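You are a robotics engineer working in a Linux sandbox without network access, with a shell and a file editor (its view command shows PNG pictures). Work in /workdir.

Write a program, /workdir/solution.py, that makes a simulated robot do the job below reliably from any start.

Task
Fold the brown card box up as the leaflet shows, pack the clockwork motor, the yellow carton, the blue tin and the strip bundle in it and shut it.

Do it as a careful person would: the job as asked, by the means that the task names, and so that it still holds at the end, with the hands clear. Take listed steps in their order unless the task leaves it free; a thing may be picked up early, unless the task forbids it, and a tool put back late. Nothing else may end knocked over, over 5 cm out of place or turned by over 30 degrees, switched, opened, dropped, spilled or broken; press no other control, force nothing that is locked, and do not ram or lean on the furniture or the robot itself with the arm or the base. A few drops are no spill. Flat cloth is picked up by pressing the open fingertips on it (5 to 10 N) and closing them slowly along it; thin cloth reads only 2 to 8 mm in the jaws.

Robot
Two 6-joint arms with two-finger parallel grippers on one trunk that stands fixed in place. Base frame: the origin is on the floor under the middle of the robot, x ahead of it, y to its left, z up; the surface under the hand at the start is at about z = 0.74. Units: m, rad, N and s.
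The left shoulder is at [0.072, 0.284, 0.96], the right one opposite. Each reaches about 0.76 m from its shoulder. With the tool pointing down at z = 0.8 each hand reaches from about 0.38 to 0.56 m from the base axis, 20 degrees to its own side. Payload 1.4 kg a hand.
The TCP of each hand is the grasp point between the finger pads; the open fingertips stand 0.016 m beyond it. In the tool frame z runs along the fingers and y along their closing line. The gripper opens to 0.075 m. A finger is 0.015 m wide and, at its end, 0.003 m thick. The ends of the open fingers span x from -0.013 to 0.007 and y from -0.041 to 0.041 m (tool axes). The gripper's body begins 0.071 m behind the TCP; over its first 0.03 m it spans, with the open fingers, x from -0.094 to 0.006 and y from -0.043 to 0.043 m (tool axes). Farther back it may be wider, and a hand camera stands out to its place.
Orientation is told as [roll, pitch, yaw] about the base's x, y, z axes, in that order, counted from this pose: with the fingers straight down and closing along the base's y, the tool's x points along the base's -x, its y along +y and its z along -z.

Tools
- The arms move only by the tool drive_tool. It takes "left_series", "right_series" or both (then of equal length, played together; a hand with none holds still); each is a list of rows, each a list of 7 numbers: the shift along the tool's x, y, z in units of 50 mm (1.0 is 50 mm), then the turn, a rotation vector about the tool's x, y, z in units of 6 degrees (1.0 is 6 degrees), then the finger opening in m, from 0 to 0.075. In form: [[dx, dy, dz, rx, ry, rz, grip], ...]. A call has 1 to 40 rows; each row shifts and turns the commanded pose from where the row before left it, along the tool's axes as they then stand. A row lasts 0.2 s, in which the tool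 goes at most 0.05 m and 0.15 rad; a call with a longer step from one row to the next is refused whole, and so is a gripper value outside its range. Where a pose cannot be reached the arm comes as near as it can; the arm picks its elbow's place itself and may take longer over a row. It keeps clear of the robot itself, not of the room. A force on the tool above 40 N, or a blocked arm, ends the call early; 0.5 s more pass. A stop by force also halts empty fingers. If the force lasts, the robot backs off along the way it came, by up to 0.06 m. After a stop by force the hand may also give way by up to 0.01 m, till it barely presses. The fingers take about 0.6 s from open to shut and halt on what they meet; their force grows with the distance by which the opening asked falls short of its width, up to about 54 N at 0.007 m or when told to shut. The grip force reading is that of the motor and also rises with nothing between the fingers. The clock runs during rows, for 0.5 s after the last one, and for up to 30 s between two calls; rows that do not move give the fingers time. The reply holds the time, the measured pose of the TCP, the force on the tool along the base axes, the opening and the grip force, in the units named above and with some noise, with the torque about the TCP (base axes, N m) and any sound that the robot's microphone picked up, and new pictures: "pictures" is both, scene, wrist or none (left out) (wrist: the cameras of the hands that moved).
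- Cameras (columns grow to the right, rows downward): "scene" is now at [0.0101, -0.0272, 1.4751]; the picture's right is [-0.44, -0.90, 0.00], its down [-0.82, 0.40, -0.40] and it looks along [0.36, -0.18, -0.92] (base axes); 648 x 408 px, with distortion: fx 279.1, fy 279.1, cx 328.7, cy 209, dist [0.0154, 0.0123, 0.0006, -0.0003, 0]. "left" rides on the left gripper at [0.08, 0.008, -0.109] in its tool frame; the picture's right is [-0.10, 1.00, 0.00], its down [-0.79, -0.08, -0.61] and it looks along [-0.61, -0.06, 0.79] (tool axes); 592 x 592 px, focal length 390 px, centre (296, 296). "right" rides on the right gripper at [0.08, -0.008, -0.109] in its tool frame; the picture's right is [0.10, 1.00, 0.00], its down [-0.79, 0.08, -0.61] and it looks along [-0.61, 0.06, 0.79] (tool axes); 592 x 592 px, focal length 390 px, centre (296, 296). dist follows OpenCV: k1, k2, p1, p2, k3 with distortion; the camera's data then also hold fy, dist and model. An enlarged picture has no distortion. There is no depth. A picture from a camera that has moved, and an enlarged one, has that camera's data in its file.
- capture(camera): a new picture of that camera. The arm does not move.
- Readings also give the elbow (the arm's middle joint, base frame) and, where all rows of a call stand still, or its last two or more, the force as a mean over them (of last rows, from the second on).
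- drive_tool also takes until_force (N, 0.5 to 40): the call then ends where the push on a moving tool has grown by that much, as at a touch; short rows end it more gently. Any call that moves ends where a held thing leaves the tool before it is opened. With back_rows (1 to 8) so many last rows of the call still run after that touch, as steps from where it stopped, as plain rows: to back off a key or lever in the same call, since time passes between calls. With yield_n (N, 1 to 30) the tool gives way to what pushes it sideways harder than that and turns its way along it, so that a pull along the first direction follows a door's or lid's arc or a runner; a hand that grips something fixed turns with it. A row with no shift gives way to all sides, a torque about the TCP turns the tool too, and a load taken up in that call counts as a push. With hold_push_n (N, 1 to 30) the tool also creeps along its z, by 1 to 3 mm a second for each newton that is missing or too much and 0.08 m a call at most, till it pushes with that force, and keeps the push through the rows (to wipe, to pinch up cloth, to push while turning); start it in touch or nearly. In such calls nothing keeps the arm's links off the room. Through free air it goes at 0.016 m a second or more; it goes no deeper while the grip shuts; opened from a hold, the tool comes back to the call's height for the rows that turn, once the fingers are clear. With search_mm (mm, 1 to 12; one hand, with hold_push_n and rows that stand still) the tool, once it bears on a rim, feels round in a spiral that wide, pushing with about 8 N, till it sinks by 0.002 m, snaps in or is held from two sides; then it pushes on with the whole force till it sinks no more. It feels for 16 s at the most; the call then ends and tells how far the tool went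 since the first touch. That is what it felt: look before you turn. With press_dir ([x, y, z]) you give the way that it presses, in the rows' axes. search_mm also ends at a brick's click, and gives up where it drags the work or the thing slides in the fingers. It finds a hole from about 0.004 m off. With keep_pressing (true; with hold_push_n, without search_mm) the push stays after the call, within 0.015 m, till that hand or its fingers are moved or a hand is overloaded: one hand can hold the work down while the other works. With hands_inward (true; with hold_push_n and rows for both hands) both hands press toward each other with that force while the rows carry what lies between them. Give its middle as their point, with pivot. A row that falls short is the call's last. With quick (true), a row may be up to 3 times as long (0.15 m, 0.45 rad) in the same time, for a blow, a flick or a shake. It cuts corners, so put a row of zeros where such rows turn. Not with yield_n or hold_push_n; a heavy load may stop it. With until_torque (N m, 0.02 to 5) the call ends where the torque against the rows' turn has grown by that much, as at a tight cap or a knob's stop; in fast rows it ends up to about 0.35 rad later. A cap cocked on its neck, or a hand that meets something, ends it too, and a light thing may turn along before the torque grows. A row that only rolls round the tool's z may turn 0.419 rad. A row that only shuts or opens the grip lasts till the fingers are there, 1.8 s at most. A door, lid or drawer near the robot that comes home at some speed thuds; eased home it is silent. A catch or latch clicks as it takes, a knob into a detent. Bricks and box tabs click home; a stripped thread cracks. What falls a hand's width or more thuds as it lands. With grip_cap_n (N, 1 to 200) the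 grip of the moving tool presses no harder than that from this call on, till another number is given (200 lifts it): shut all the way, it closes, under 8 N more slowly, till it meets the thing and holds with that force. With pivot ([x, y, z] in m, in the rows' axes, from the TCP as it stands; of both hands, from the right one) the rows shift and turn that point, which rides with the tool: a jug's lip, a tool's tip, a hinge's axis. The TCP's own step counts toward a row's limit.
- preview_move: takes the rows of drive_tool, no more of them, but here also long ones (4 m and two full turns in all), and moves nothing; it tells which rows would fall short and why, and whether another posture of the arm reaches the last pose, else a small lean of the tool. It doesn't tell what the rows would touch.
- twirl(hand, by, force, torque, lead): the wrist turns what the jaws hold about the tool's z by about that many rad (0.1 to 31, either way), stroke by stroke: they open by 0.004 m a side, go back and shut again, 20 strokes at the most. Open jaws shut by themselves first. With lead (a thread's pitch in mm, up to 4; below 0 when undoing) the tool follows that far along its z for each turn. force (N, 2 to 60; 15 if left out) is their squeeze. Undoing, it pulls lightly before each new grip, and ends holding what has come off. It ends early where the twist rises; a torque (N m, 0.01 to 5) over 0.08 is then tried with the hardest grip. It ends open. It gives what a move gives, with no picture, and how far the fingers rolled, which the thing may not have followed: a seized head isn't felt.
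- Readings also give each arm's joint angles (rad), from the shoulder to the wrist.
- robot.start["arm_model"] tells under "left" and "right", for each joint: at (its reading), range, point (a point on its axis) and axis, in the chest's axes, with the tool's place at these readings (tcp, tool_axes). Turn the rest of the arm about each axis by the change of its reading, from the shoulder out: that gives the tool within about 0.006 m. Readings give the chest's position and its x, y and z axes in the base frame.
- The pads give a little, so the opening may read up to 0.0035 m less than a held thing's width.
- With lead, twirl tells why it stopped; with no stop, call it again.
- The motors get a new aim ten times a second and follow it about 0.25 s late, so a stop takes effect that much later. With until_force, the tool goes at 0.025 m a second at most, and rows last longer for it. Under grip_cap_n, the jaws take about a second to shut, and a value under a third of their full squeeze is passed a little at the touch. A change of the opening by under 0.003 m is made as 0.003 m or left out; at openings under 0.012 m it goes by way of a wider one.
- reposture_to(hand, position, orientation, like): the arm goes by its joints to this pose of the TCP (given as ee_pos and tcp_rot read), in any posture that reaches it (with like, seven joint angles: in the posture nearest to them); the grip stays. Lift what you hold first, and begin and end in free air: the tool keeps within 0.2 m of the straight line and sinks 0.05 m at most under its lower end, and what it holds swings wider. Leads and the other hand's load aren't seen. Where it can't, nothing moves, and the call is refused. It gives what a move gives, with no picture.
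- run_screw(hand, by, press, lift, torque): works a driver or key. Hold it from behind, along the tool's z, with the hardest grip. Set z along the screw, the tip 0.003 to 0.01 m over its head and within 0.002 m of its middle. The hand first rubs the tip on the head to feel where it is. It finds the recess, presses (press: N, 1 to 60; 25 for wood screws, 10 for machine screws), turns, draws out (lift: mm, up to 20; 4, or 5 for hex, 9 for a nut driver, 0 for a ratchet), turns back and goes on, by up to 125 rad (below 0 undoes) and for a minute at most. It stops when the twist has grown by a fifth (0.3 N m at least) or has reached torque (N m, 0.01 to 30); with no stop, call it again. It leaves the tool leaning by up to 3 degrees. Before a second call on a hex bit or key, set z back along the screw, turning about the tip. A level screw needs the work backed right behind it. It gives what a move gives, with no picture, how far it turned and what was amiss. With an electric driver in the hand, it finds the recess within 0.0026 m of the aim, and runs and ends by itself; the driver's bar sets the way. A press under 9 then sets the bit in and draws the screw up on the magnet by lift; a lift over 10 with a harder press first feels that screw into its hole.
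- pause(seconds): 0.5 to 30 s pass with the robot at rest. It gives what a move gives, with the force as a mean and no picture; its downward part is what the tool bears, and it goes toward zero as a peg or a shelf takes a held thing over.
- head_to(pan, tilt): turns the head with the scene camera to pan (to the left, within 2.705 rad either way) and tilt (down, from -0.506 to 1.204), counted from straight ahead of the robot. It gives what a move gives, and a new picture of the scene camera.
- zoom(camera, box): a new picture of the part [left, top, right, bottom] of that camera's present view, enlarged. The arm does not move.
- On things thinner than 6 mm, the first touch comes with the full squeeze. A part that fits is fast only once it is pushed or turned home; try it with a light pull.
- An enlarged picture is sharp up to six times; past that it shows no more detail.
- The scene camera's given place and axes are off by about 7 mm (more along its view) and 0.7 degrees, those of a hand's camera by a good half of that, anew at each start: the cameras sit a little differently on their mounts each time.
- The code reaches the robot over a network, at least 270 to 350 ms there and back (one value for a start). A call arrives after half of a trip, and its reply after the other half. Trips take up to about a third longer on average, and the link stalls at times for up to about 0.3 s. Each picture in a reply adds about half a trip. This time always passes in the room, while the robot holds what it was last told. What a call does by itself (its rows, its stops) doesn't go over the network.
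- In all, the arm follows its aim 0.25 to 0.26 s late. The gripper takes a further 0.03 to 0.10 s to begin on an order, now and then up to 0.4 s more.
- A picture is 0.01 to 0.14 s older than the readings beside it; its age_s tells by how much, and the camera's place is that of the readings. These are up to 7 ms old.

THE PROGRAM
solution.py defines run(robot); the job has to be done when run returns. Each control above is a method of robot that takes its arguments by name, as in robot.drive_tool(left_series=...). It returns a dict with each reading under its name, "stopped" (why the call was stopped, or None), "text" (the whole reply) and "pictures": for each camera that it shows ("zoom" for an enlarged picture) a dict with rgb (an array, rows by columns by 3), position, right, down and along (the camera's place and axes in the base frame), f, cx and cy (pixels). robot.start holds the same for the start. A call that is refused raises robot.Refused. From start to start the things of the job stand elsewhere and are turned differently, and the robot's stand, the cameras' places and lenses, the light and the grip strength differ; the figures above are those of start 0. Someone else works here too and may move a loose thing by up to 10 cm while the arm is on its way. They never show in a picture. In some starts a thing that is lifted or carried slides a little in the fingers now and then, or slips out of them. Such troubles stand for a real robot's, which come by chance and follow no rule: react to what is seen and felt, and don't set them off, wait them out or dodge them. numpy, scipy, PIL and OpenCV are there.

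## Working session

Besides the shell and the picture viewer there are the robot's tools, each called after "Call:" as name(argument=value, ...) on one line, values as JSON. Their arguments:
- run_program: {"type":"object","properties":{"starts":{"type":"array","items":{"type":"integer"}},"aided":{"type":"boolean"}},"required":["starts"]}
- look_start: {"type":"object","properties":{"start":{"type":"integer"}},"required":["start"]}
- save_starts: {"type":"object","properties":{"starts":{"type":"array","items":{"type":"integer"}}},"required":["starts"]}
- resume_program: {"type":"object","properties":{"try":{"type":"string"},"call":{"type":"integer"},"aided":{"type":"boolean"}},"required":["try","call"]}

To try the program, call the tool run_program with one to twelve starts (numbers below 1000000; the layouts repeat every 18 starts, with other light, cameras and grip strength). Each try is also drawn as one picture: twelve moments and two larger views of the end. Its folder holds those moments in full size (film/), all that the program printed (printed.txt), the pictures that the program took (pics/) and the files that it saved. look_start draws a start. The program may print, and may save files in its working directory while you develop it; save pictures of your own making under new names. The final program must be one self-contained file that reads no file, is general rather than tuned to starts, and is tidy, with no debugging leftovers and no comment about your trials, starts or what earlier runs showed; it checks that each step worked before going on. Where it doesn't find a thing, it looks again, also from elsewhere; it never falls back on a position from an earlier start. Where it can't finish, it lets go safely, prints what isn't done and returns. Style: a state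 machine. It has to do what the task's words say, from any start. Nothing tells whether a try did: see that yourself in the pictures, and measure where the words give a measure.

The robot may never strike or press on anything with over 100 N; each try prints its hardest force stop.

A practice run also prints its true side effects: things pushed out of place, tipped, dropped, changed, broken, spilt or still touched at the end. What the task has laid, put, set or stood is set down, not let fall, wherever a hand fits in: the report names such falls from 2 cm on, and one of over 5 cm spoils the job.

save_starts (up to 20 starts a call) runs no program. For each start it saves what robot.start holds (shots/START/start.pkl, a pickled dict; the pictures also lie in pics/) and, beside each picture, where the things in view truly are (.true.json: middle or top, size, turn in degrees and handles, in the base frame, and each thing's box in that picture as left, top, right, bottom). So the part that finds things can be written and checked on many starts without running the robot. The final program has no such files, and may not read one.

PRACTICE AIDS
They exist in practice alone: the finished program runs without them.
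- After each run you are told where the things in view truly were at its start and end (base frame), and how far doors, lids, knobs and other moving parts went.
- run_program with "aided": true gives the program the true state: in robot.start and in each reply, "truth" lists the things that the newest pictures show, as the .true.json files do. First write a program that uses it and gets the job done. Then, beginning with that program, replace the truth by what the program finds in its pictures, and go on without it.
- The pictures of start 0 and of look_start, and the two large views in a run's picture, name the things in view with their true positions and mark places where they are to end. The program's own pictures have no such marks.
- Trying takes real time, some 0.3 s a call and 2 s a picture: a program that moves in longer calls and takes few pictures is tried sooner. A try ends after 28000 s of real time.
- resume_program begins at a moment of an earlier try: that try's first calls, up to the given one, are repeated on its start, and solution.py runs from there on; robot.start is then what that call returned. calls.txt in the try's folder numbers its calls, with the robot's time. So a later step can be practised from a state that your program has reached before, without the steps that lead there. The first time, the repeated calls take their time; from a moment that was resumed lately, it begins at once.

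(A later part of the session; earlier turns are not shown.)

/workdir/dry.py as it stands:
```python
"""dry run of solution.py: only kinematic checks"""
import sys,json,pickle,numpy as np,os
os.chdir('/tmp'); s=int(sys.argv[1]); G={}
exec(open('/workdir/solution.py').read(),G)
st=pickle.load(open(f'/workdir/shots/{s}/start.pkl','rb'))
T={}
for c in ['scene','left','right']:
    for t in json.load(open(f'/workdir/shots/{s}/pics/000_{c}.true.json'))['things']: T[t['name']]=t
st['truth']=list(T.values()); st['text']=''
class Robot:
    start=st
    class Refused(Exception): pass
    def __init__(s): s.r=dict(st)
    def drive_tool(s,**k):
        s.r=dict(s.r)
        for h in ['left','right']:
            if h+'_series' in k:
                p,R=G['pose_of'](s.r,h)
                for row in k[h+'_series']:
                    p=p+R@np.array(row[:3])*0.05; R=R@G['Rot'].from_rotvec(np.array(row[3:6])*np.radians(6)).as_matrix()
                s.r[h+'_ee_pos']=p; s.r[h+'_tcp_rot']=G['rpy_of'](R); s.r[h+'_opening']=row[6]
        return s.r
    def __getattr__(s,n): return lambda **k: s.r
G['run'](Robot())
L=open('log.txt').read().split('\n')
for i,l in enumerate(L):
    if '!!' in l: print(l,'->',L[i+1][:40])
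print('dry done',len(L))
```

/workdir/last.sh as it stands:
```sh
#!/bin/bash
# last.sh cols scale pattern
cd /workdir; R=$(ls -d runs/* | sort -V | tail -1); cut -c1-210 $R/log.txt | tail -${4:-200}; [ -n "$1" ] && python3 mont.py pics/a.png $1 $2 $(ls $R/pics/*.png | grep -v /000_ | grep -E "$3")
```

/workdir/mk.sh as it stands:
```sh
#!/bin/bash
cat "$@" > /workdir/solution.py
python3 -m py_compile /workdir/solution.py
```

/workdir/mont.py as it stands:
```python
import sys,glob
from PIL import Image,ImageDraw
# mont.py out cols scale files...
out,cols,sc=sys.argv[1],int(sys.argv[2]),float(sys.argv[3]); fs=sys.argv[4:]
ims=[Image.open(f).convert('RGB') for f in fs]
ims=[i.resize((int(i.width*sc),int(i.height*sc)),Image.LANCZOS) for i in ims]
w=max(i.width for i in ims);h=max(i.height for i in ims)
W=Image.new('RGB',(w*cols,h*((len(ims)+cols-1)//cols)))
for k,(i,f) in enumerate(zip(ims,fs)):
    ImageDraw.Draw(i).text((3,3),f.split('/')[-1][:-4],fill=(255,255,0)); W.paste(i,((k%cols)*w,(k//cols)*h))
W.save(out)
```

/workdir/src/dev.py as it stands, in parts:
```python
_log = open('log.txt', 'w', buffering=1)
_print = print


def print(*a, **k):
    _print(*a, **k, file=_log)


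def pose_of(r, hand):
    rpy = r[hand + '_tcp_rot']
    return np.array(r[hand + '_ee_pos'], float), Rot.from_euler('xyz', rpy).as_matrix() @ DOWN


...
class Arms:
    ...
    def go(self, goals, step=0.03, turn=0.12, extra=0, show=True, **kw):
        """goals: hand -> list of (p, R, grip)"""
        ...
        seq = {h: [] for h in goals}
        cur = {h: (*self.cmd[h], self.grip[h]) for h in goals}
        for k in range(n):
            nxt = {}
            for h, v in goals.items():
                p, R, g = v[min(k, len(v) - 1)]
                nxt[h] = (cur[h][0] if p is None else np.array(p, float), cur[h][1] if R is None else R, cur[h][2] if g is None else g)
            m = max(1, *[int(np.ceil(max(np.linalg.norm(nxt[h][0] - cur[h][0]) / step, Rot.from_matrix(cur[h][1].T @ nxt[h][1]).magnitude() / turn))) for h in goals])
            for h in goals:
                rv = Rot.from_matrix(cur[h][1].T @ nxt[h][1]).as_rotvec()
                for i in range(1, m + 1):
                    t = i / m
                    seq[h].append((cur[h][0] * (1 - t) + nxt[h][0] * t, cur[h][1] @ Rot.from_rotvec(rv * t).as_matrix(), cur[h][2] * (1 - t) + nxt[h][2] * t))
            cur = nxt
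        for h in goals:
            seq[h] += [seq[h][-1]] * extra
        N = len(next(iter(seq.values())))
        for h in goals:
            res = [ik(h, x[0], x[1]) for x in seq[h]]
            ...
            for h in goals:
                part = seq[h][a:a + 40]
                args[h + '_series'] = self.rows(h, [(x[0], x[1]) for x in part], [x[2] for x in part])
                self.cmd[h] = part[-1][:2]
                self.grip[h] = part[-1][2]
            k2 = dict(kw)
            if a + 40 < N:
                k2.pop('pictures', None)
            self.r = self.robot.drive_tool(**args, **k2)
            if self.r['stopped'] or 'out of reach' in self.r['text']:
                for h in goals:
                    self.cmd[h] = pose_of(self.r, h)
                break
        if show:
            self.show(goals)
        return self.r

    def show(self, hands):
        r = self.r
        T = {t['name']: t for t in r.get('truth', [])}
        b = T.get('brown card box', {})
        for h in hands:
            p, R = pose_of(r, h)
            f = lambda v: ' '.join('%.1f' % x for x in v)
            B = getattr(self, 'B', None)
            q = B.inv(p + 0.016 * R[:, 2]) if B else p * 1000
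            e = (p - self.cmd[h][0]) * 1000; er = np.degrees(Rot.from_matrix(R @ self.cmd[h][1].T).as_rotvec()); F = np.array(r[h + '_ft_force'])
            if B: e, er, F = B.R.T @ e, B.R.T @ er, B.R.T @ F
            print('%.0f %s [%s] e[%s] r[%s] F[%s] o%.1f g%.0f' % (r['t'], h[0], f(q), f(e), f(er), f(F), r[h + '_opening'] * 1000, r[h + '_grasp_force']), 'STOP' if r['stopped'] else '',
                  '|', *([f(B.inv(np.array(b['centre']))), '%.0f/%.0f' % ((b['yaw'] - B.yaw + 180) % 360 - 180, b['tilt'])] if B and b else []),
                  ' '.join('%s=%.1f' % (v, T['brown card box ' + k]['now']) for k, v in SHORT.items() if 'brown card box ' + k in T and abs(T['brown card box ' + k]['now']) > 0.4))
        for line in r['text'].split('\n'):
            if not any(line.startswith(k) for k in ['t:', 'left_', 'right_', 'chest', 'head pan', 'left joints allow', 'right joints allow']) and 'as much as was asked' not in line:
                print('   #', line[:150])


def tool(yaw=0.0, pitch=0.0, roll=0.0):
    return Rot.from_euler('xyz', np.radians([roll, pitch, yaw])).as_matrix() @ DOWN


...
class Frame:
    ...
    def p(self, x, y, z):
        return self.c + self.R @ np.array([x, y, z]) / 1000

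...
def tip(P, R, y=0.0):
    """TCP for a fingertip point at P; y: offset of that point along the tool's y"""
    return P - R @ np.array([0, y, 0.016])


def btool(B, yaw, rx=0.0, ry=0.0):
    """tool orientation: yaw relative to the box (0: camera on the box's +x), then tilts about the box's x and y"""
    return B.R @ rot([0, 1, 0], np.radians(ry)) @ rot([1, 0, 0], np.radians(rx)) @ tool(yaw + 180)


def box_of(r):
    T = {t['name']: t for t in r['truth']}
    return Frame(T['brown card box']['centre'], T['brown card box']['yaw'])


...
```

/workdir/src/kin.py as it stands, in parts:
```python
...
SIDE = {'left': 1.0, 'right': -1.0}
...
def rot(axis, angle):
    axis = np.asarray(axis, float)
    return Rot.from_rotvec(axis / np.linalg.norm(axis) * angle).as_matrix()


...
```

```bash
cd /workdir; python3 - <<'EOF'
s=open('/workdir/src/dev.py').read()
s=s.replace("and 'as much as was asked' not in line:","and 'as much as was asked' not in line and not line.startswith('stops so far'):")
s=s.replace("""                for h in goals:
                    self.cmd[h] = pose_of(self.r, h)
""","""                for h in (goals if 'as much as was asked' in self.r['text'] or not self.r['stopped'] else SIDE):
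                    self.cmd[h] = pose_of(self.r, h)
""")
open('/workdir/src/dev.py','w').write(s)
EOF
cat > e2.py <<'EOF'

def run(robot):
    A = Arms(robot)
    B = A.B = box_of(robot.start)
    Rr=btool(B,20,rx=-30)
    A.go({'left': [([0.28,0.12,0.9], tool(-60), 0.075)], 'right': [(tip(B.p(30,10,60),Rr), Rr, 0)]},show=False)
    A.go({'right': [(tip(B.p(30,10,-35),Rr), Rr, 0)]},pictures='both')
    for (ry,rx,yw,dx) in [(8,30,0,14),(5,0,0,14)]:
        B = A.B = box_of(A.r)
        R=rot([0,0,1],np.radians(yw))@btool(B,-90,rx=rx,ry=ry)
        s=np.sign(R[:,1]@B.R[:,0]); g=0.04
        Y=-15 if rx else -60
        P=lambda x,z:(B.p(x,Y,z)-R@np.array([0.006,s*g/2,0.016]),R,g)
        print('TRY',ry,rx,yw,dx,s)
        Z=lambda: robot.zoom(camera='left',box=[190,198,290,298])
        A.go({'left':[P(155,40),P(155,-6)]},step=0.015)
        Z()
        A.go({'left':[P(146.5-dx+5,-3)]},step=0.003)
        A.go({'left':[P(146.5-dx,-3)]},step=0.003)
        Z()
        for z in [0,3,6,8,10,12,14,17]:
            A.go({'left':[P(146.5-dx,z)]},step=0.002)
            if z in (6,10,14,17): Z()
        A.go({'left':[P(165,40)]},step=0.02)
    A.go({'left':[P(165,80)],'right': [(tip(B.p(30,10,60),Rr), Rr, 0)]},step=0.02)
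EOF
./mk.sh src/kin.py src/dev.py e2.py; python3 dry.py 5
```

```text
dry done 56
```

Call:
run_program(starts=[5], aided=true)

```text
start 5: the program ran to its end; ended at 49 s after 39 calls; force stops 0; side effects: none; picture: runs/012_start5/film.png
truly, at the start (base frame, m): brown card box middle [0.406, -0.016, 0.741], turned -170.0 degrees; brown card box inside top [0.406, -0.018, 0.743], turned -170.0 degrees; yellow carton middle [0.293, 0.322, 0.751], turned 83.0 degrees; blue tin middle [0.36, 0.245, 0.751], turned 101.0 degrees; strip bundle middle [0.418, -0.434, 0.748], turned 124.0 degrees; brown card box right back ear middle [0.307, -0.143, 0.741], turned to 0.0 degrees (shut 90.0, open 0.0); brown card box right front ear middle [0.27, 0.069, 0.741], turned to -0.0 degrees (shut 90.0, open 0.0); brown card box right lid wing middle [0.336, -0.248, 0.741], turned to 0.0 degrees (shut 90.0, open 0.0); brown card box right side middle [0.288, -0.037, 0.741], turned to 0.0 degrees (shut 90.0, open 0.0); brown card box back wall middle [0.425, -0.124, 0.741], turned to -0.0 degrees (shut 90.0, open 0.0); brown card box wall top middle [0.382, 0.122, 0.741], turned to -0.0 degrees (shut 90.0, open 0.0); brown card box inner wall middle [0.377, 0.152, 0.741], turned to -0.0 degrees (shut 90.0, open 0.0); brown card box front wall middle [0.387, 0.091, 0.741], turned to -0.0 degrees (shut 90.0, open 0.0); brown card box lid middle [0.442, -0.226, 0.741], turned to 0.0 degrees (shut 90.0, open 0.0); brown card box lid flap middle [0.459, -0.324, 0.741], turned to 0.0 degrees (shut 90.0, open 0.0); brown card box left back ear middle [0.542, -0.102, 0.741], turned to 0.0 degrees (shut 90.0, open 0.0)
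truly, at the end (base frame, m): brown card box middle [0.411, -0.008, 0.742], turned -171.0 degrees; brown card box inside top [0.412, -0.01, 0.743], turned -171.0 degrees; yellow carton middle [0.293, 0.322, 0.751], turned 83.0 degrees; blue tin middle [0.36, 0.245, 0.751], turned 101.0 degrees; brown card box right side middle [0.294, -0.026, 0.742], turned to 1.3 degrees (shut 90.0, open 0.0); brown card box right front ear middle [0.278, 0.081, 0.742], turned to 0.0 degrees (shut 90.0, open 0.0); brown card box back wall middle [0.428, -0.116, 0.742], turned to -0.0 degrees (shut 90.0, open 0.0); brown card box right back ear middle [0.31, -0.132, 0.742], turned to 0.1 degrees (shut 90.0, open 0.0); brown card box front wall middle [0.395, 0.1, 0.742], turned to 0.0 degrees (shut 90.0, open 0.0); brown card box left side middle [0.529, 0.01, 0.742], turned to 0.0 degrees (shut 90.0, open 0.0); brown card box wall top middle [0.391, 0.131, 0.742], turned to -0.0 degrees (shut 90.0, open 0.0); brown card box left back ear middle [0.545, -0.097, 0.742], turned to 0.0 degrees (shut 90.0, open 0.0); brown card box inner wall middle [0.386, 0.161, 0.742], turned to -0.0 degrees (shut 90.0, open 0.0); brown card box lid middle [0.443, -0.219, 0.741], turned to 0.0 degrees (shut 90.0, open 0.0); brown card box left front ear middle [0.513, 0.116, 0.742], turned to 0.0 degrees (shut 90.0, open 0.0); brown card box right lid wing middle [0.337, -0.238, 0.742], turned to 0.0 degrees (shut 90.0, open 0.0)
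truly, parts that move: brown card box right back ear turns from 90 (shut) to 0 (open) degrees: 0 at the start, 0 to 0.1 on the way, 0.1 at the end; brown card box right front ear turns from 90 (shut) to 0 (open) degrees: -0 at the start, -0 to -0 on the way, 0 at the end; brown card box right lid wing turns from 90 (shut) to 0 (open) degrees: 0 at the start, 0 to 0 on the way, 0 at the end; brown card box right side turns from 90 (shut) to 0 (open) degrees: 0 at the start, 0 to 1.6 on the way, 1.3 at the end; brown card box back wall turns from 90 (shut) to 0 (open) degrees: -0 at the start, -0 to -0 on the way, -0 at the end; brown card box wall top turns from 90 (shut) to 0 (open) degrees: -0 at the start, -0 to -0 on the way, -0 at the end; brown card box inner wall turns from 90 (shut) to 0 (open) degrees: -0 at the start, -0 to -0 on the way, -0 at the end; brown card box front wall turns from 90 (shut) to 0 (open) degrees: -0 at the start, -0 to -0 on the way, 0 at the end
```

```bash
cd /workdir; ./last.sh 4 0.55 zoom
```

```text
4 r [25.9 4.4 -1.2] e[-4.1 -4.9 33.3] r[-3.0 -0.7 -0.8] F[0.4 4.4 11.2] o0.0 g38  | -2.8 -4.6 1.0 -1/0 
TRY 8 30 0 14 -1.0
9 l [134.6 -8.2 6.3] e[-1.0 1.6 6.5] r[0.0 0.2 0.3] F[0.9 -3.7 9.3] o39.9 g0  | -0.2 -1.0 1.0 0/0 
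11 l [127.4 -9.1 5.5] e[8.9 0.6 2.7] r[0.3 -1.6 -0.6] F[2.4 -2.3 4.1] o40.2 g1  | -0.2 -1.0 1.0 0/0 
12 l [127.2 -9.2 5.4] e[13.3 0.6 2.7] r[0.1 -2.5 -0.8] F[3.5 -2.8 6.0] o40.2 g1  | -0.2 -1.0 1.0 0/0 
14 l [126.3 -9.6 5.7] e[12.4 0.2 0.0] r[0.1 -2.6 -1.0] F[2.6 -0.7 1.3] o40.2 g1  | -0.2 -1.0 1.0 0/0 
16 l [126.0 -9.7 5.8] e[12.2 0.1 -2.9] r[0.1 -2.6 -1.0] F[2.4 -0.4 0.5] o40.2 g1  | -1.1 -0.8 1.0 0/0 
17 l [126.0 -9.8 6.0] e[12.1 -0.0 -5.7] r[0.0 -2.6 -1.0] F[2.2 -0.0 -0.8] o40.2 g1  | -1.1 -0.8 1.0 0/0 
19 l [125.0 -11.2 7.7] e[11.2 -1.3 -6.0] r[-0.4 -2.3 -0.7] F[0.8 0.6 -1.2] o40.2 g1  | -2.3 -1.7 1.0 0/0 RS=0.9
20 l [120.8 -13.3 10.4] e[7.4 -3.3 -5.2] r[-0.8 -1.4 -0.2] F[0.6 -0.5 -0.4] o39.9 g0  | -2.3 -1.7 1.0 0/0 RS=1.1
22 l [116.6 -11.9 14.7] e[3.3 -2.1 -3.0] r[-0.3 -0.8 -0.1] F[0.7 0.3 -0.5] o39.9 g0  | -2.3 -1.7 1.0 0/0 RS=1.1
23 l [115.7 -11.5 17.6] e[2.5 -1.6 -2.1] r[-0.3 -0.5 -0.0] F[0.7 0.1 -1.2] o39.9 g0  | -2.3 -1.7 1.0 0/0 RS=1.1
25 l [115.5 -11.4 19.8] e[2.3 -1.6 -2.9] r[-0.2 -0.4 -0.1] F[-0.7 -0.4 -0.9] o39.9 g0  | -2.3 -1.7 1.0 0/0 RS=1.1
27 l [145.4 -10.7 45.1] e[-0.2 -0.9 -0.7] r[-0.0 -0.0 -0.1] F[-0.2 -0.6 -0.7] o39.9 g0  | -2.3 -1.7 1.0 0/0 RS=1.1
TRY 5 0 0 14 -1.0
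29 l [136.0 -53.4 4.4] e[0.9 0.4 8.6] r[0.6 0.1 -0.1] F[0.9 0.7 8.4] o39.9 g0  | 0.0 0.0 1.0 0/0 RS=1.1
32 l [126.5 -55.5 3.8] e[8.5 -1.5 5.1] r[0.1 -1.5 0.1] F[2.2 -0.0 2.5] o40.2 g1  | -0.2 -1.0 1.0 0/0 
33 l [125.9 -55.4 3.5] e[12.8 -1.3 4.8] r[-0.4 -1.9 0.1] F[3.4 -0.0 3.9] o40.2 g0  | -0.2 -1.0 1.0 0/0 
35 l [125.9 -55.3 3.8] e[12.8 -1.2 2.1] r[-0.4 -1.9 0.1] F[3.0 -0.9 1.8] o40.2 g1  | -0.2 -1.0 1.0 0/0 
36 l [124.5 -56.6 4.1] e[11.3 -2.5 -0.6] r[-0.5 -2.1 0.2] F[1.6 -0.3 1.1] o40.2 g0  | -2.1 -0.7 1.0 0/0 
38 l [124.5 -56.6 4.2] e[11.3 -2.5 -3.5] r[-0.5 -2.1 0.2] F[1.6 0.3 0.4] o40.2 g1  | -2.1 -0.7 1.0 0/0 
39 l [124.4 -56.7 4.3] e[11.2 -2.6 -5.4] r[-0.5 -2.1 0.2] F[1.5 0.6 -0.1] o40.2 g1  | -2.1 -0.7 1.0 0/0 
40 l [124.6 -56.6 6.2] e[11.4 -2.5 -5.5] r[-0.4 -2.1 0.2] F[1.1 0.4 -0.3] o40.2 g0  | -2.1 -0.7 1.0 0/0 RS=1.6
42 l [120.7 -58.5 8.7] e[7.7 -4.3 -5.0] r[-0.8 -1.3 0.2] F[-0.3 -0.4 -1.2] o39.9 g0  | -2.1 -0.7 1.0 -1/0 RS=1.3
44 l [116.9 -55.6 11.8] e[4.1 -1.6 -3.9] r[-0.3 -0.8 0.1] F[-0.4 0.5 -1.1] o39.9 g0  | -2.3 -1.7 1.0 -1/0 RS=1.3
45 l [116.2 -55.2 14.7] e[3.4 -1.1 -4.0] r[-0.1 -0.7 -0.0] F[-1.0 0.4 0.2] o39.9 g0  | -2.3 -1.7 1.0 -1/0 RS=1.3
47 l [146.6 -54.2 39.4] e[1.5 -0.2 -2.4] r[-0.0 -0.3 -0.2] F[0.7 1.6 -0.6] o39.9 g0  | -2.3 -1.7 1.0 -1/0 RS=1.3
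49 l [147.1 -56.3 78.9] e[1.9 -2.2 -2.9] r[-0.3 -0.4 -0.2] F[-0.8 -1.4 -0.7] o39.9 g0  | -1.1 -0.8 2.0 0/0 RS=1.3
49 r [31.2 9.1 57.7] e[1.1 -0.8 -2.4] r[-0.3 -0.6 -0.2] F[-0.8 -0.2 -1.4] o0.0 g38  | -1.1 -0.8 2.0 0/0 RS=1.3
```

View /workdir/pics/a.png

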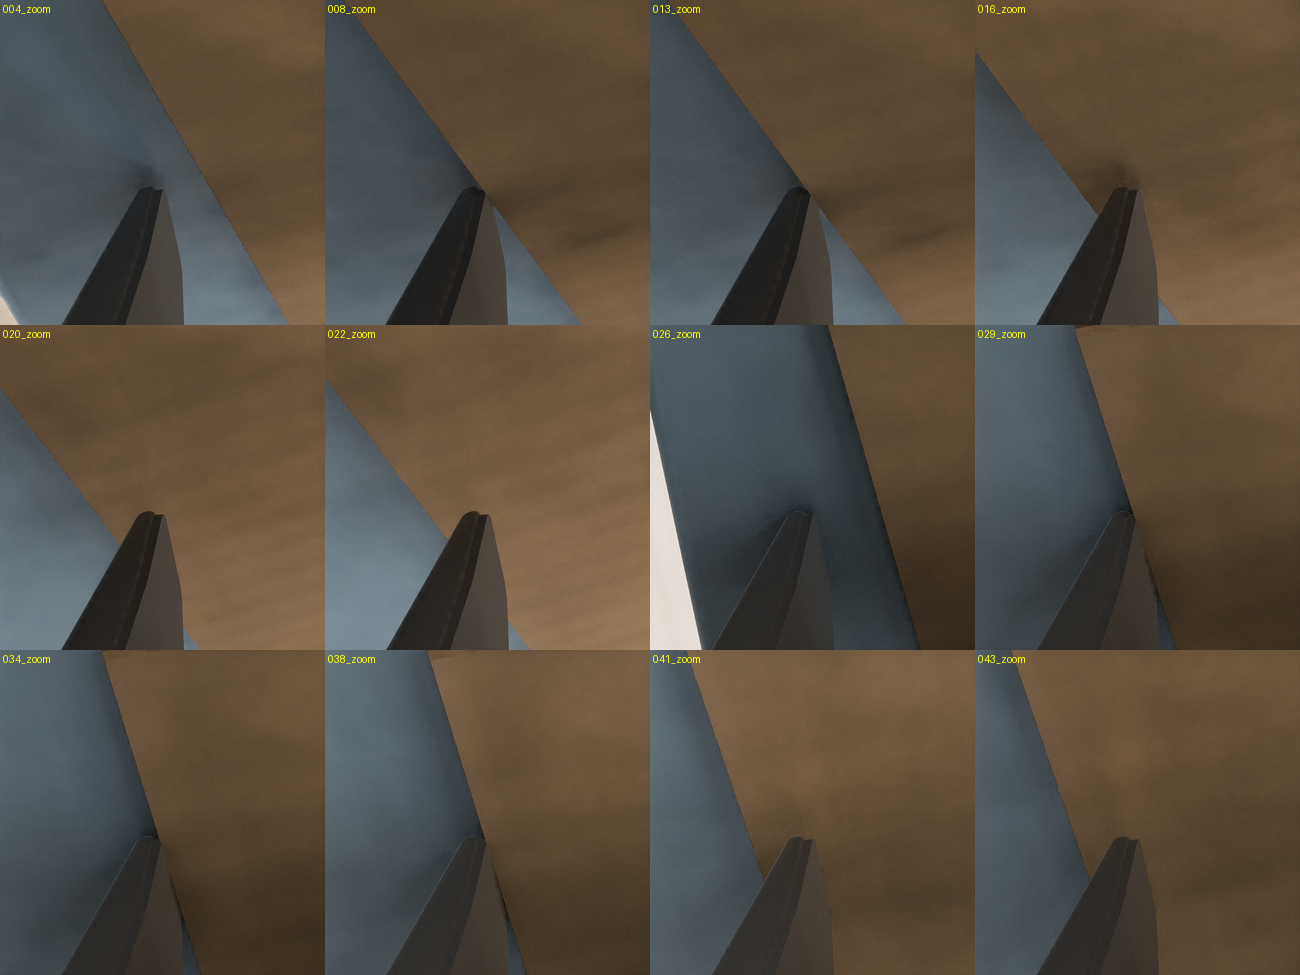

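```bash
cd /workdir; cat > e2.py <<'EOF'

def run(robot):
    A = Arms(robot)
    B = A.B = box_of(robot.start)
    Rr=btool(B,20,rx=-35)
    A.go({'left': [([0.3,0.2,0.9], tool(-40), 0.075)], 'right': [(tip(B.p(0,10,60),Rr), Rr, 0)]},show=False)
    A.go({'right': [(tip(B.p(0,10,-20),Rr), Rr, 0)]},pictures='both')
    A.go({'right': [(tip(B.p(65,10,-20),Rr), Rr, 0)]},step=0.01)
    A.go({'right': [(tip(B.p(50,10,-30),Rr), Rr, 0)]},step=0.01)
    B = A.B = box_of(A.r)
    R=btool(B,-90,rx=30,ry=35); s=-1; g=0.0; Y=-40
    P=lambda x,z:(B.p(x,Y,z)-R@np.array([0.006,0,0.016]),R,g)
    A.go({'left':[P(170,40),P(170,-15)]},step=0.015)
    A.go({'left':[P(135,-15)]},step=0.01,pictures='both')
    def Q(a,r=43):
        return P(91.5+r*np.cos(np.radians(a))+4*np.sin(np.radians(a)),r*np.sin(np.radians(a))-4*np.cos(np.radians(a)))
    for a in [0,5,10,20]:
        A.go({'left':[Q(a)]},step=0.005,extra=4)
    A.go({'left':[Q(-10)]},step=0.005)
    last=-10
    for top in [45,70,95]:
        A.go({'left':[Q(a) for a in np.linspace(last,top,8)]},step=0.01,extra=4)
        last=top/3-15
        A.go({'left':[Q(a) for a in np.linspace(top,last,8)]},step=0.01)
    robot.capture(camera='scene')
    R=btool(B,-90,rx=30,ry=0)
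    A.go({'left':[P(150,20)]},step=0.01)
    for x,z in [(75,35),(60,30),(50,25),(40,18)]:
        A.go({'left':[P(110,30),P(x,z)]},step=0.01,extra=4,pictures='wrist')
        A.go({'left':[P(110,30),P(140,30)]},step=0.01)
    A.go({'left':[P(140,30)]},extra=25)
    A.go({'left':[P(165,80)],'right': [(tip(B.p(30,10,60),Rr), Rr, 0)]},step=0.02,pictures='scene')
EOF
./mk.sh src/kin.py src/dev.py e2.py; python3 dry.py 7
```

```text
dry done 56
```

Call:
run_program(starts=[7], aided=true)

```text
start 7: the program ran to its end; ended at 80 s after 29 calls; force stops 0; side effects: none; picture: runs/013_start7/film.png
truly, at the start (base frame, m): brown card box middle [0.473, -0.01, 0.741], turned -167.0 degrees; clockwork motor middle [0.606, -0.429, 0.751], turned 19.0 degrees; brown card box inside top [0.473, -0.011, 0.743], turned -167.0 degrees; yellow carton middle [0.67, 0.315, 0.751], turned -143.0 degrees; blue tin middle [0.461, 0.289, 0.751], turned -83.0 degrees; strip bundle middle [0.522, -0.508, 0.748], turned 36.0 degrees; brown card box right back ear middle [0.38, -0.14, 0.741], turned to 0.0 degrees (shut 90.0, open 0.0); brown card box right side middle [0.356, -0.035, 0.741], turned to 0.0 degrees (shut 90.0, open 0.0); brown card box right lid wing middle [0.414, -0.245, 0.741], turned to 0.0 degrees (shut 90.0, open 0.0); brown card box back wall middle [0.496, -0.116, 0.741], turned to -0.0 degrees (shut 90.0, open 0.0); brown card box lid middle [0.519, -0.218, 0.741], turned to 0.0 degrees (shut 90.0, open 0.0); brown card box right front ear middle [0.333, 0.07, 0.741], turned to -0.0 degrees (shut 90.0, open 0.0); brown card box inner wall middle [0.436, 0.157, 0.741], turned to -0.0 degrees (shut 90.0, open 0.0); brown card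 box lid flap middle [0.54, -0.315, 0.741], turned to 0.0 degrees (shut 90.0, open 0.0); brown card box front wall middle [0.449, 0.097, 0.741], turned to -0.0 degrees (shut 90.0, open 0.0); brown card box wall top middle [0.442, 0.127, 0.741], turned to -0.0 degrees (shut 90.0, open 0.0)
truly, at the end (base frame, m): brown card box middle [0.454, -0.003, 0.742], turned -172.0 degrees; clockwork motor middle [0.606, -0.429, 0.751], turned 19.0 degrees; brown card box inside top [0.454, -0.005, 0.743], turned -172.0 degrees; yellow carton middle [0.67, 0.315, 0.751], turned -143.0 degrees; blue tin middle [0.461, 0.289, 0.751], turned -83.0 degrees; strip bundle middle [0.522, -0.508, 0.748], turned 36.0 degrees; brown card box right side middle [0.336, -0.02, 0.742], turned to 0.0 degrees (shut 90.0, open 0.0); brown card box back wall middle [0.469, -0.111, 0.741], turned to 0.0 degrees (shut 90.0, open 0.0); brown card box right back ear middle [0.351, -0.127, 0.742], turned to 0.0 degrees (shut 90.0, open 0.0); brown card box right front ear middle [0.321, 0.086, 0.742], turned to 0.0 degrees (shut 90.0, open 0.0); brown card box front wall middle [0.438, 0.105, 0.742], turned to -0.0 degrees (shut 90.0, open 0.0); brown card box left side middle [0.572, 0.014, 0.742], turned to 0.7 degrees (shut 90.0, open 0.0); brown card box left back ear middle [0.587, -0.093, 0.742], turned to 0.0 degrees (shut 90.0, open 0.0); brown card box wall top middle [0.434, 0.136, 0.742], turned to -0.0 degrees (shut 90.0, open 0.0); brown card box lid middle [0.484, -0.214, 0.742], turned to -0.0 degrees (shut 90.0, open 0.0); brown card box right lid wing middle [0.377, -0.233, 0.742], turned to 0.0 degrees (shut 90.0, open 0.0)
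truly, parts that move: brown card box right back ear turns from 90 (shut) to 0 (open) degrees: 0 at the start, 0 to 0 on the way, 0 at the end; brown card box right side turns from 90 (shut) to 0 (open) degrees: 0 at the start, 0 to 15 on the way, 0 at the end; brown card box right lid wing turns from 90 (shut) to 0 (open) degrees: 0 at the start, 0 to 0 on the way, 0 at the end; brown card box back wall turns from 90 (shut) to 0 (open) degrees: -0 at the start, -0 to 0.2 on the way, 0 at the end; brown card box lid turns from 90 (shut) to 0 (open) degrees: 0 at the start, -0.1 to 0 on the way, -0 at the end; brown card box right front ear turns from 90 (shut) to 0 (open) degrees: -0 at the start, -0 to -0 on the way, 0 at the end; brown card box inner wall turns from 90 (shut) to 0 (open) degrees: -0 at the start, -0 to -0 on the way, 0 at the end; brown card box lid flap turns from 90 (shut) to 0 (open) degrees: 0 at the start, 0 to 0 on the way, 0 at the end
```

```bash
cd /workdir; ./last.sh 3 0.66 "scene|left"
```

```text
5 r [-1.5 9.1 5.5] e[-1.5 -0.6 25.3] r[-1.6 -0.1 -0.4] F[5.3 2.2 8.3] o0.0 g41  | -0.2 -1.0 1.0 -1/0 
7 r [25.8 4.2 7.0] e[-37.4 -5.0 26.3] r[-3.4 7.8 -0.5] F[-3.1 0.8 5.3] o0.0 g42  | 19.5 -4.5 1.0 0/0 
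9 r [25.4 4.2 5.7] e[-23.5 -5.1 35.1] r[-3.5 4.4 -0.6] F[-0.0 4.3 9.8] o0.0 g42  | 20.5 -4.7 1.0 0/0 
13 l [171.7 -33.7 14.4] e[0.0 0.0 0.0] r[0.0 0.0 0.0] F[-0.6 0.1 0.7] o0.0 g42  | 0.0 0.0 1.0 0/0 
   # left hand out of reach, approached as far as the arm can: row 19 (row 19: the arm would meet the robot's body; short by 0.013 m and 0.0 rad)
15 l [143.0 -35.6 -16.0] e[6.0 -0.9 -3.3] r[-0.7 -0.7 -1.4] F[2.6 -0.8 2.1] o0.0 g41  | -1.0 0.2 1.0 0/0 
18 l [143.1 -36.3 -9.7] e[6.5 -1.4 -7.9] r[-1.0 -0.8 -1.3] F[2.0 0.4 -1.9] o0.0 g42  | -1.0 0.2 1.0 0/0 RS=5.6
20 l [143.3 -37.8 -6.7] e[6.5 -2.9 -8.7] r[-1.2 -0.9 -1.3] F[0.6 0.2 -2.2] o0.0 g42  | -1.2 -0.7 1.0 0/0 RS=7.0
22 l [143.6 -39.2 -4.1] e[7.0 -4.2 -9.7] r[-1.7 -1.0 -1.3] F[1.6 0.0 -2.5] o0.0 g42  | -1.2 -0.7 1.0 0/0 RS=7.6
24 l [143.1 -42.0 0.7] e[7.6 -6.9 -12.2] r[-2.1 -1.7 -1.3] F[1.8 -0.6 -2.8] o0.0 g41  | -2.6 -2.5 1.0 -1/0 RS=9.6
26 l [141.6 -38.6 -13.9] e[6.4 -3.6 -4.6] r[-1.3 -1.1 -1.1] F[1.8 -0.7 1.5] o0.0 g41  | -2.6 -2.5 1.0 -1/0 
29 l [139.7 -46.2 10.3] e[12.4 -10.9 -18.9] r[-3.4 -3.0 -1.6] F[1.9 -0.4 -3.9] o0.0 g42  | -5.2 -4.9 2.0 -3/0 RS=13.9
31 l [140.6 -42.3 -8.0] e[4.1 -7.2 -6.0] r[-1.9 -1.1 -0.9] F[1.5 -1.6 0.8] o0.0 g42  | -5.2 -4.9 1.0 -3/0 
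35 l [133.4 -52.3 15.8] e[20.4 -16.8 -24.4] r[-4.6 -4.5 -2.2] F[3.1 -1.2 -3.7] o0.0 g41  | -9.8 -7.0 3.0 -5/1 LS=0.7 RS=15.0
37 l [134.2 -34.6 4.4] e[-2.1 0.2 -0.4] r[-0.3 0.5 -0.4] F[0.8 -2.1 1.2] o0.0 g42  | -9.8 -7.0 1.0 -5/0 LS=0.7
41 l [93.7 -35.7 44.1] e[0.3 -0.8 -1.6] r[-0.4 0.5 -0.2] F[-0.3 0.5 -0.3] o0.0 g42  | -9.8 -7.0 1.0 -5/0 LS=0.7
43 l [133.7 -34.5 11.6] e[-1.8 0.3 0.6] r[-0.2 0.5 -0.4] F[0.1 -0.2 -0.3] o0.0 g42  | -9.8 -7.0 1.0 -5/0 LS=0.7
46 l [149.5 -35.0 23.3] e[-0.3 -0.2 0.3] r[-0.0 0.8 -0.3] F[1.0 -0.4 0.2] o0.0 g42  | -9.8 -7.0 1.0 -5/0 LS=0.7
49 l [73.8 -34.5 38.2] e[-1.1 0.3 0.2] r[-0.0 0.8 -0.2] F[0.8 0.2 -0.4] o0.0 g42  | -9.8 -7.0 1.0 -5/0 LS=0.7
52 l [138.8 -35.6 30.3] e[-1.2 -0.6 -2.7] r[-0.6 0.1 -0.3] F[-1.4 0.4 -0.4] o0.0 g42  | -9.8 -7.0 1.0 -5/0 LS=0.7
55 l [59.1 -34.0 34.1] e[-0.7 0.9 1.1] r[-0.2 0.7 -0.2] F[1.0 0.1 0.1] o0.0 g41  | -9.8 -7.0 1.0 -5/0 LS=0.7
58 l [138.4 -36.2 30.9] e[-1.7 -1.2 -2.1] r[-0.6 0.1 -0.3] F[-1.6 0.4 -0.1] o0.0 g41  | -9.8 -7.0 1.0 -5/0 LS=0.7
62 l [48.7 -35.1 29.5] e[-1.1 -0.2 1.5] r[-0.3 0.7 -0.1] F[0.1 -0.6 0.0] o0.0 g42  | -9.8 -7.0 1.0 -5/0 LS=0.7
65 l [140.0 -35.6 30.1] e[0.0 -0.6 -2.9] r[-0.6 0.1 -0.3] F[-1.5 0.3 -0.7] o0.0 g41  | -9.8 -7.0 1.0 -5/0 LS=0.7
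68 l [39.1 -35.5 23.3] e[-0.8 -0.6 2.3] r[-0.3 0.6 -0.2] F[1.0 -0.5 0.0] o0.0 g41  | -9.8 -7.0 1.0 -5/0 LS=0.7
72 l [138.6 -35.9 30.8] e[-1.4 -0.9 -2.2] r[-0.6 0.1 -0.3] F[-1.8 1.4 -0.5] o0.0 g42  | -8.8 -7.2 1.0 -5/0 LS=0.7
78 l [138.6 -35.9 30.7] e[-1.4 -1.0 -2.3] r[-0.6 0.1 -0.3] F[-1.6 1.0 -0.1] o0.0 g41  | -8.8 -7.2 1.0 -5/0 LS=0.7
80 l [164.1 -35.7 79.9] e[-0.9 -0.8 -3.1] r[-0.5 0.2 -0.3] F[-1.4 1.4 -0.6] o0.0 g42  | -3.5 -6.4 2.0 -5/0 LS=0.7
80 r [31.8 9.9 58.2] e[1.6 0.0 -1.9] r[-0.6 -0.6 0.0] F[-1.7 -0.2 -0.8] o0.0 g42  | -3.5 -6.4 2.0 -5/0 LS=0.7
```

View /workdir/pics/a.png

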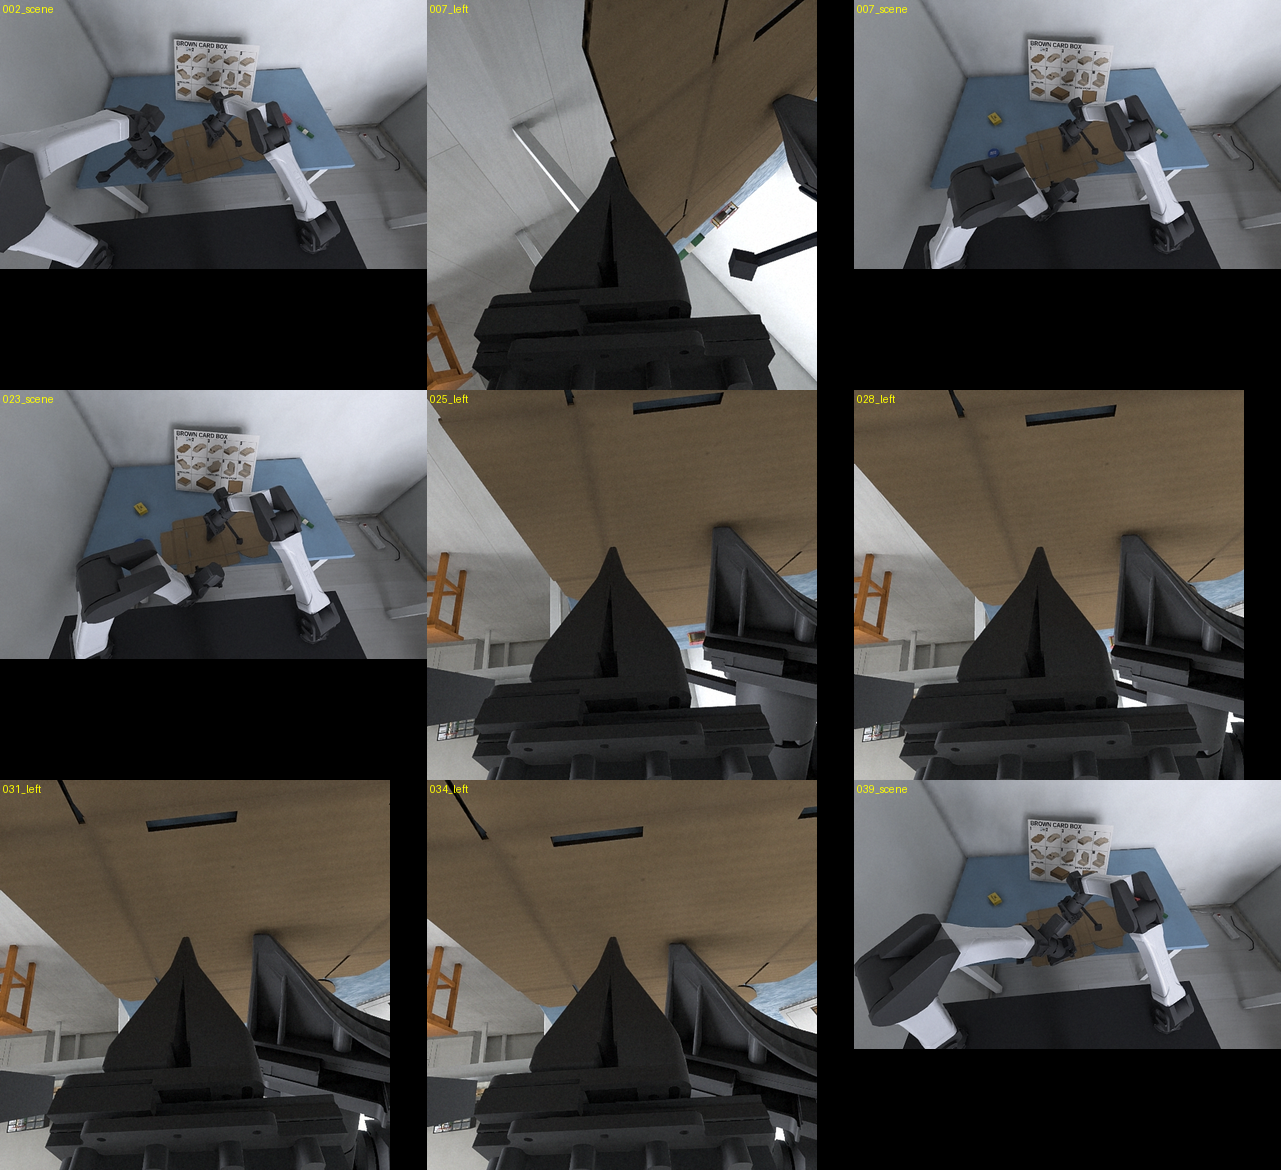

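```bash
cd /workdir
python3 - <<'EOF'
s=open('/workdir/src/dev.py').read()
s=s.replace("""            self.r = self.robot.drive_tool(**args, **k2)
""","""            self.r = self.robot.drive_tool(**args, **k2)
            _raw.write(json.dumps({h: [self.cmd[h][0].tolist(), self.cmd[h][1].tolist(), self.r[h + '_joint angles'], self.r[h + '_ft_force'], self.r[h + '_wrist_torque']] for h in SIDE}, default=list) + '\\n')
""")
s=s.replace("_print = print\n","_print = print\nimport json\n_raw = open('raw.jsonl', 'w', buffering=1)\n")
s=s.replace("""    def show(self, hands):""","""    def servo(self, hand, p, R, g=None, n=3, gain=0.9, lead=0.07, **kw):
        for i in range(n):
            pm, Rm = pose_of(self.r, hand)
            pc, Rc = self.cmd[hand]
            pc = pc + gain * (p - pm)
            d = np.linalg.norm(pc - p)
            if d > lead: pc = p + (pc - p) * lead / d
            Rc = Rot.from_rotvec(gain * Rot.from_matrix(R @ Rm.T).as_rotvec()).as_matrix() @ Rc
            self.go({hand: [(pc, Rc, g)]}, step=0.015, extra=1, show=i == n - 1, **kw)

    def show(self, hands):""")
open('/workdir/src/dev.py','w').write(s)
EOF
cat > e2.py <<'EOF'

def run(robot):
    A = Arms(robot)
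    B = A.B = box_of(robot.start)
    Rr=btool(B,20,rx=-35)
    A.go({'left': [([0.3,0.2,0.9], tool(-40), 0.075)], 'right': [(tip(B.p(10,20,60),Rr), Rr, 0)]},show=False)
    A.go({'right': [(tip(B.p(10,20,-25),Rr), Rr, 0)]},pictures='both')
    A.servo('right',tip(B.p(45,20,-2),Rr), Rr,n=4)
    A.go({'right': [(tip(B.p(45,20,-50),Rr), Rr, 0)]},step=0.01,extra=2)
    B = A.B = box_of(A.r)
    R=btool(B,-90,rx=30,ry=30); s=-1; g=0.0; Y=-30
    P=lambda x,z:(B.p(x,Y,z)-R@np.array([0.006,0,0.016]),R,g)
    A.go({'left':[P(155,40),P(155,-20)]},step=0.015)
    A.go({'left':[P(132,-20)]},step=0.01,pictures='both')
    def Q(a,r=40,o=8):
        return P(91.5+r*np.cos(np.radians(a))+o*np.sin(np.radians(a)),r*np.sin(np.radians(a))-o*np.cos(np.radians(a)))
    for a in [-10,0,10,20,30]:
        A.servo('left',*Q(a),n=2)
    A.go({'left':[Q(-5)]},step=0.015)
    for a in [20,30,40,50,60]:
        A.servo('left',*Q(a),n=2)
    A.go({'left':[Q(30),Q(5)]},step=0.015)
    for a in [40,60,75,90]:
        if a==75: R=btool(B,-90,rx=30,ry=15)
        A.servo('left',*Q(a),n=2)
    A.go({'left':[Q(60),Q(20)]},step=0.015,pictures='both')
    R=btool(B,-90,rx=30,ry=0)
    for x,z in [(85,35),(70,30),(55,25),(45,18)]:
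        A.go({'left':[P(110,30)]},step=0.02,show=False)
        A.servo('left',*P(x,z),n=3)
        A.go({'left':[P(110,30),P(140,30)]},step=0.02)
    A.go({'left':[P(140,30)]},extra=25)
    A.go({'left':[P(165,80)],'right': [(tip(B.p(30,10,60),Rr), Rr, 0)]},step=0.02,pictures='scene')
EOF
./mk.sh src/kin.py src/dev.py e2.py; python3 dry.py 7
```

```text
dry done 66
```

Call:
run_program(starts=[7], aided=true)

```text
start 7: the program ran to its end; ended at 107 s after 62 calls; force stops 0; side effects: none; picture: runs/014_start7/film.png
truly, at the start (base frame, m): brown card box middle [0.473, -0.01, 0.741], turned -167.0 degrees; clockwork motor middle [0.606, -0.429, 0.751], turned 19.0 degrees; brown card box inside top [0.473, -0.011, 0.743], turned -167.0 degrees; yellow carton middle [0.67, 0.315, 0.751], turned -143.0 degrees; blue tin middle [0.461, 0.289, 0.751], turned -83.0 degrees; strip bundle middle [0.522, -0.508, 0.748], turned 36.0 degrees; brown card box right back ear middle [0.38, -0.14, 0.741], turned to 0.0 degrees (shut 90.0, open 0.0); brown card box right side middle [0.356, -0.035, 0.741], turned to 0.0 degrees (shut 90.0, open 0.0); brown card box right lid wing middle [0.414, -0.245, 0.741], turned to 0.0 degrees (shut 90.0, open 0.0); brown card box back wall middle [0.496, -0.116, 0.741], turned to -0.0 degrees (shut 90.0, open 0.0); brown card box lid middle [0.519, -0.218, 0.741], turned to 0.0 degrees (shut 90.0, open 0.0); brown card box right front ear middle [0.333, 0.07, 0.741], turned to -0.0 degrees (shut 90.0, open 0.0); brown card box inner wall middle [0.436, 0.157, 0.741], turned to -0.0 degrees (shut 90.0, open 0.0); brown card box lid flap middle [0.54, -0.315, 0.741], turned to 0.0 degrees (shut 90.0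, open 0.0); brown card box front wall middle [0.449, 0.097, 0.741], turned to -0.0 degrees (shut 90.0, open 0.0); brown card box wall top middle [0.442, 0.127, 0.741], turned to -0.0 degrees (shut 90.0, open 0.0)
truly, at the end (base frame, m): brown card box middle [0.456, -0.003, 0.742], turned -169.0 degrees; clockwork motor middle [0.606, -0.429, 0.751], turned 19.0 degrees; brown card box inside top [0.456, -0.004, 0.743], turned -169.0 degrees; yellow carton middle [0.67, 0.315, 0.751], turned -143.0 degrees; blue tin middle [0.461, 0.289, 0.751], turned -83.0 degrees; strip bundle middle [0.522, -0.508, 0.748], turned 36.0 degrees; brown card box right side middle [0.361, -0.021, 0.769], turned to 78.2 degrees (shut 90.0, open 0.0); brown card box right back ear middle [0.381, -0.127, 0.768], turned to -1.2 degrees (shut 90.0, open 0.0); brown card box back wall middle [0.477, -0.11, 0.742], turned to -0.0 degrees (shut 90.0, open 0.0); brown card box right front ear middle [0.34, 0.085, 0.768], turned to -1.2 degrees (shut 90.0, open 0.0); brown card box front wall middle [0.435, 0.105, 0.742], turned to 0.0 degrees (shut 90.0, open 0.0); brown card box left side middle [0.573, 0.02, 0.742], turned to 0.0 degrees (shut 90.0, open 0.0); brown card box left back ear middle [0.593, -0.086, 0.742], turned to 0.0 degrees (shut 90.0, open 0.0); brown card box wall top middle [0.43, 0.135, 0.742], turned to 0.0 degrees (shut 90.0, open 0.0); brown card box lid middle [0.496, -0.212, 0.741], turned to 0.0 degrees (shut 90.0, open 0.0); brown card box right lid wing middle [0.391, -0.236, 0.742], turned to 0.0 degrees (shut 90.0, open 0.0)
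truly, parts that move: brown card box right back ear turns from 90 (shut) to 0 (open) degrees: 0 at the start, -2.5 to 0 on the way, -1.2 at the end; brown card box right side turns from 90 (shut) to 0 (open) degrees: 0 at the start, 0 to 135.8 on the way, 78.2 at the end; brown card box right lid wing turns from 90 (shut) to 0 (open) degrees: 0 at the start, 0 to 0 on the way, 0 at the end; brown card box back wall turns from 90 (shut) to 0 (open) degrees: -0 at the start, -0 to -0 on the way, -0 at the end; brown card box lid turns from 90 (shut) to 0 (open) degrees: 0 at the start, 0 to 0 on the way, 0 at the end; brown card box right front ear turns from 90 (shut) to 0 (open) degrees: -0 at the start, -2.5 to -0 on the way, -1.2 at the end; brown card box inner wall turns from 90 (shut) to 0 (open) degrees: -0 at the start, -0 to -0 on the way, -0 at the end; brown card box lid flap turns from 90 (shut) to 0 (open) degrees: 0 at the start, 0 to 0 on the way, 0 at the end
```

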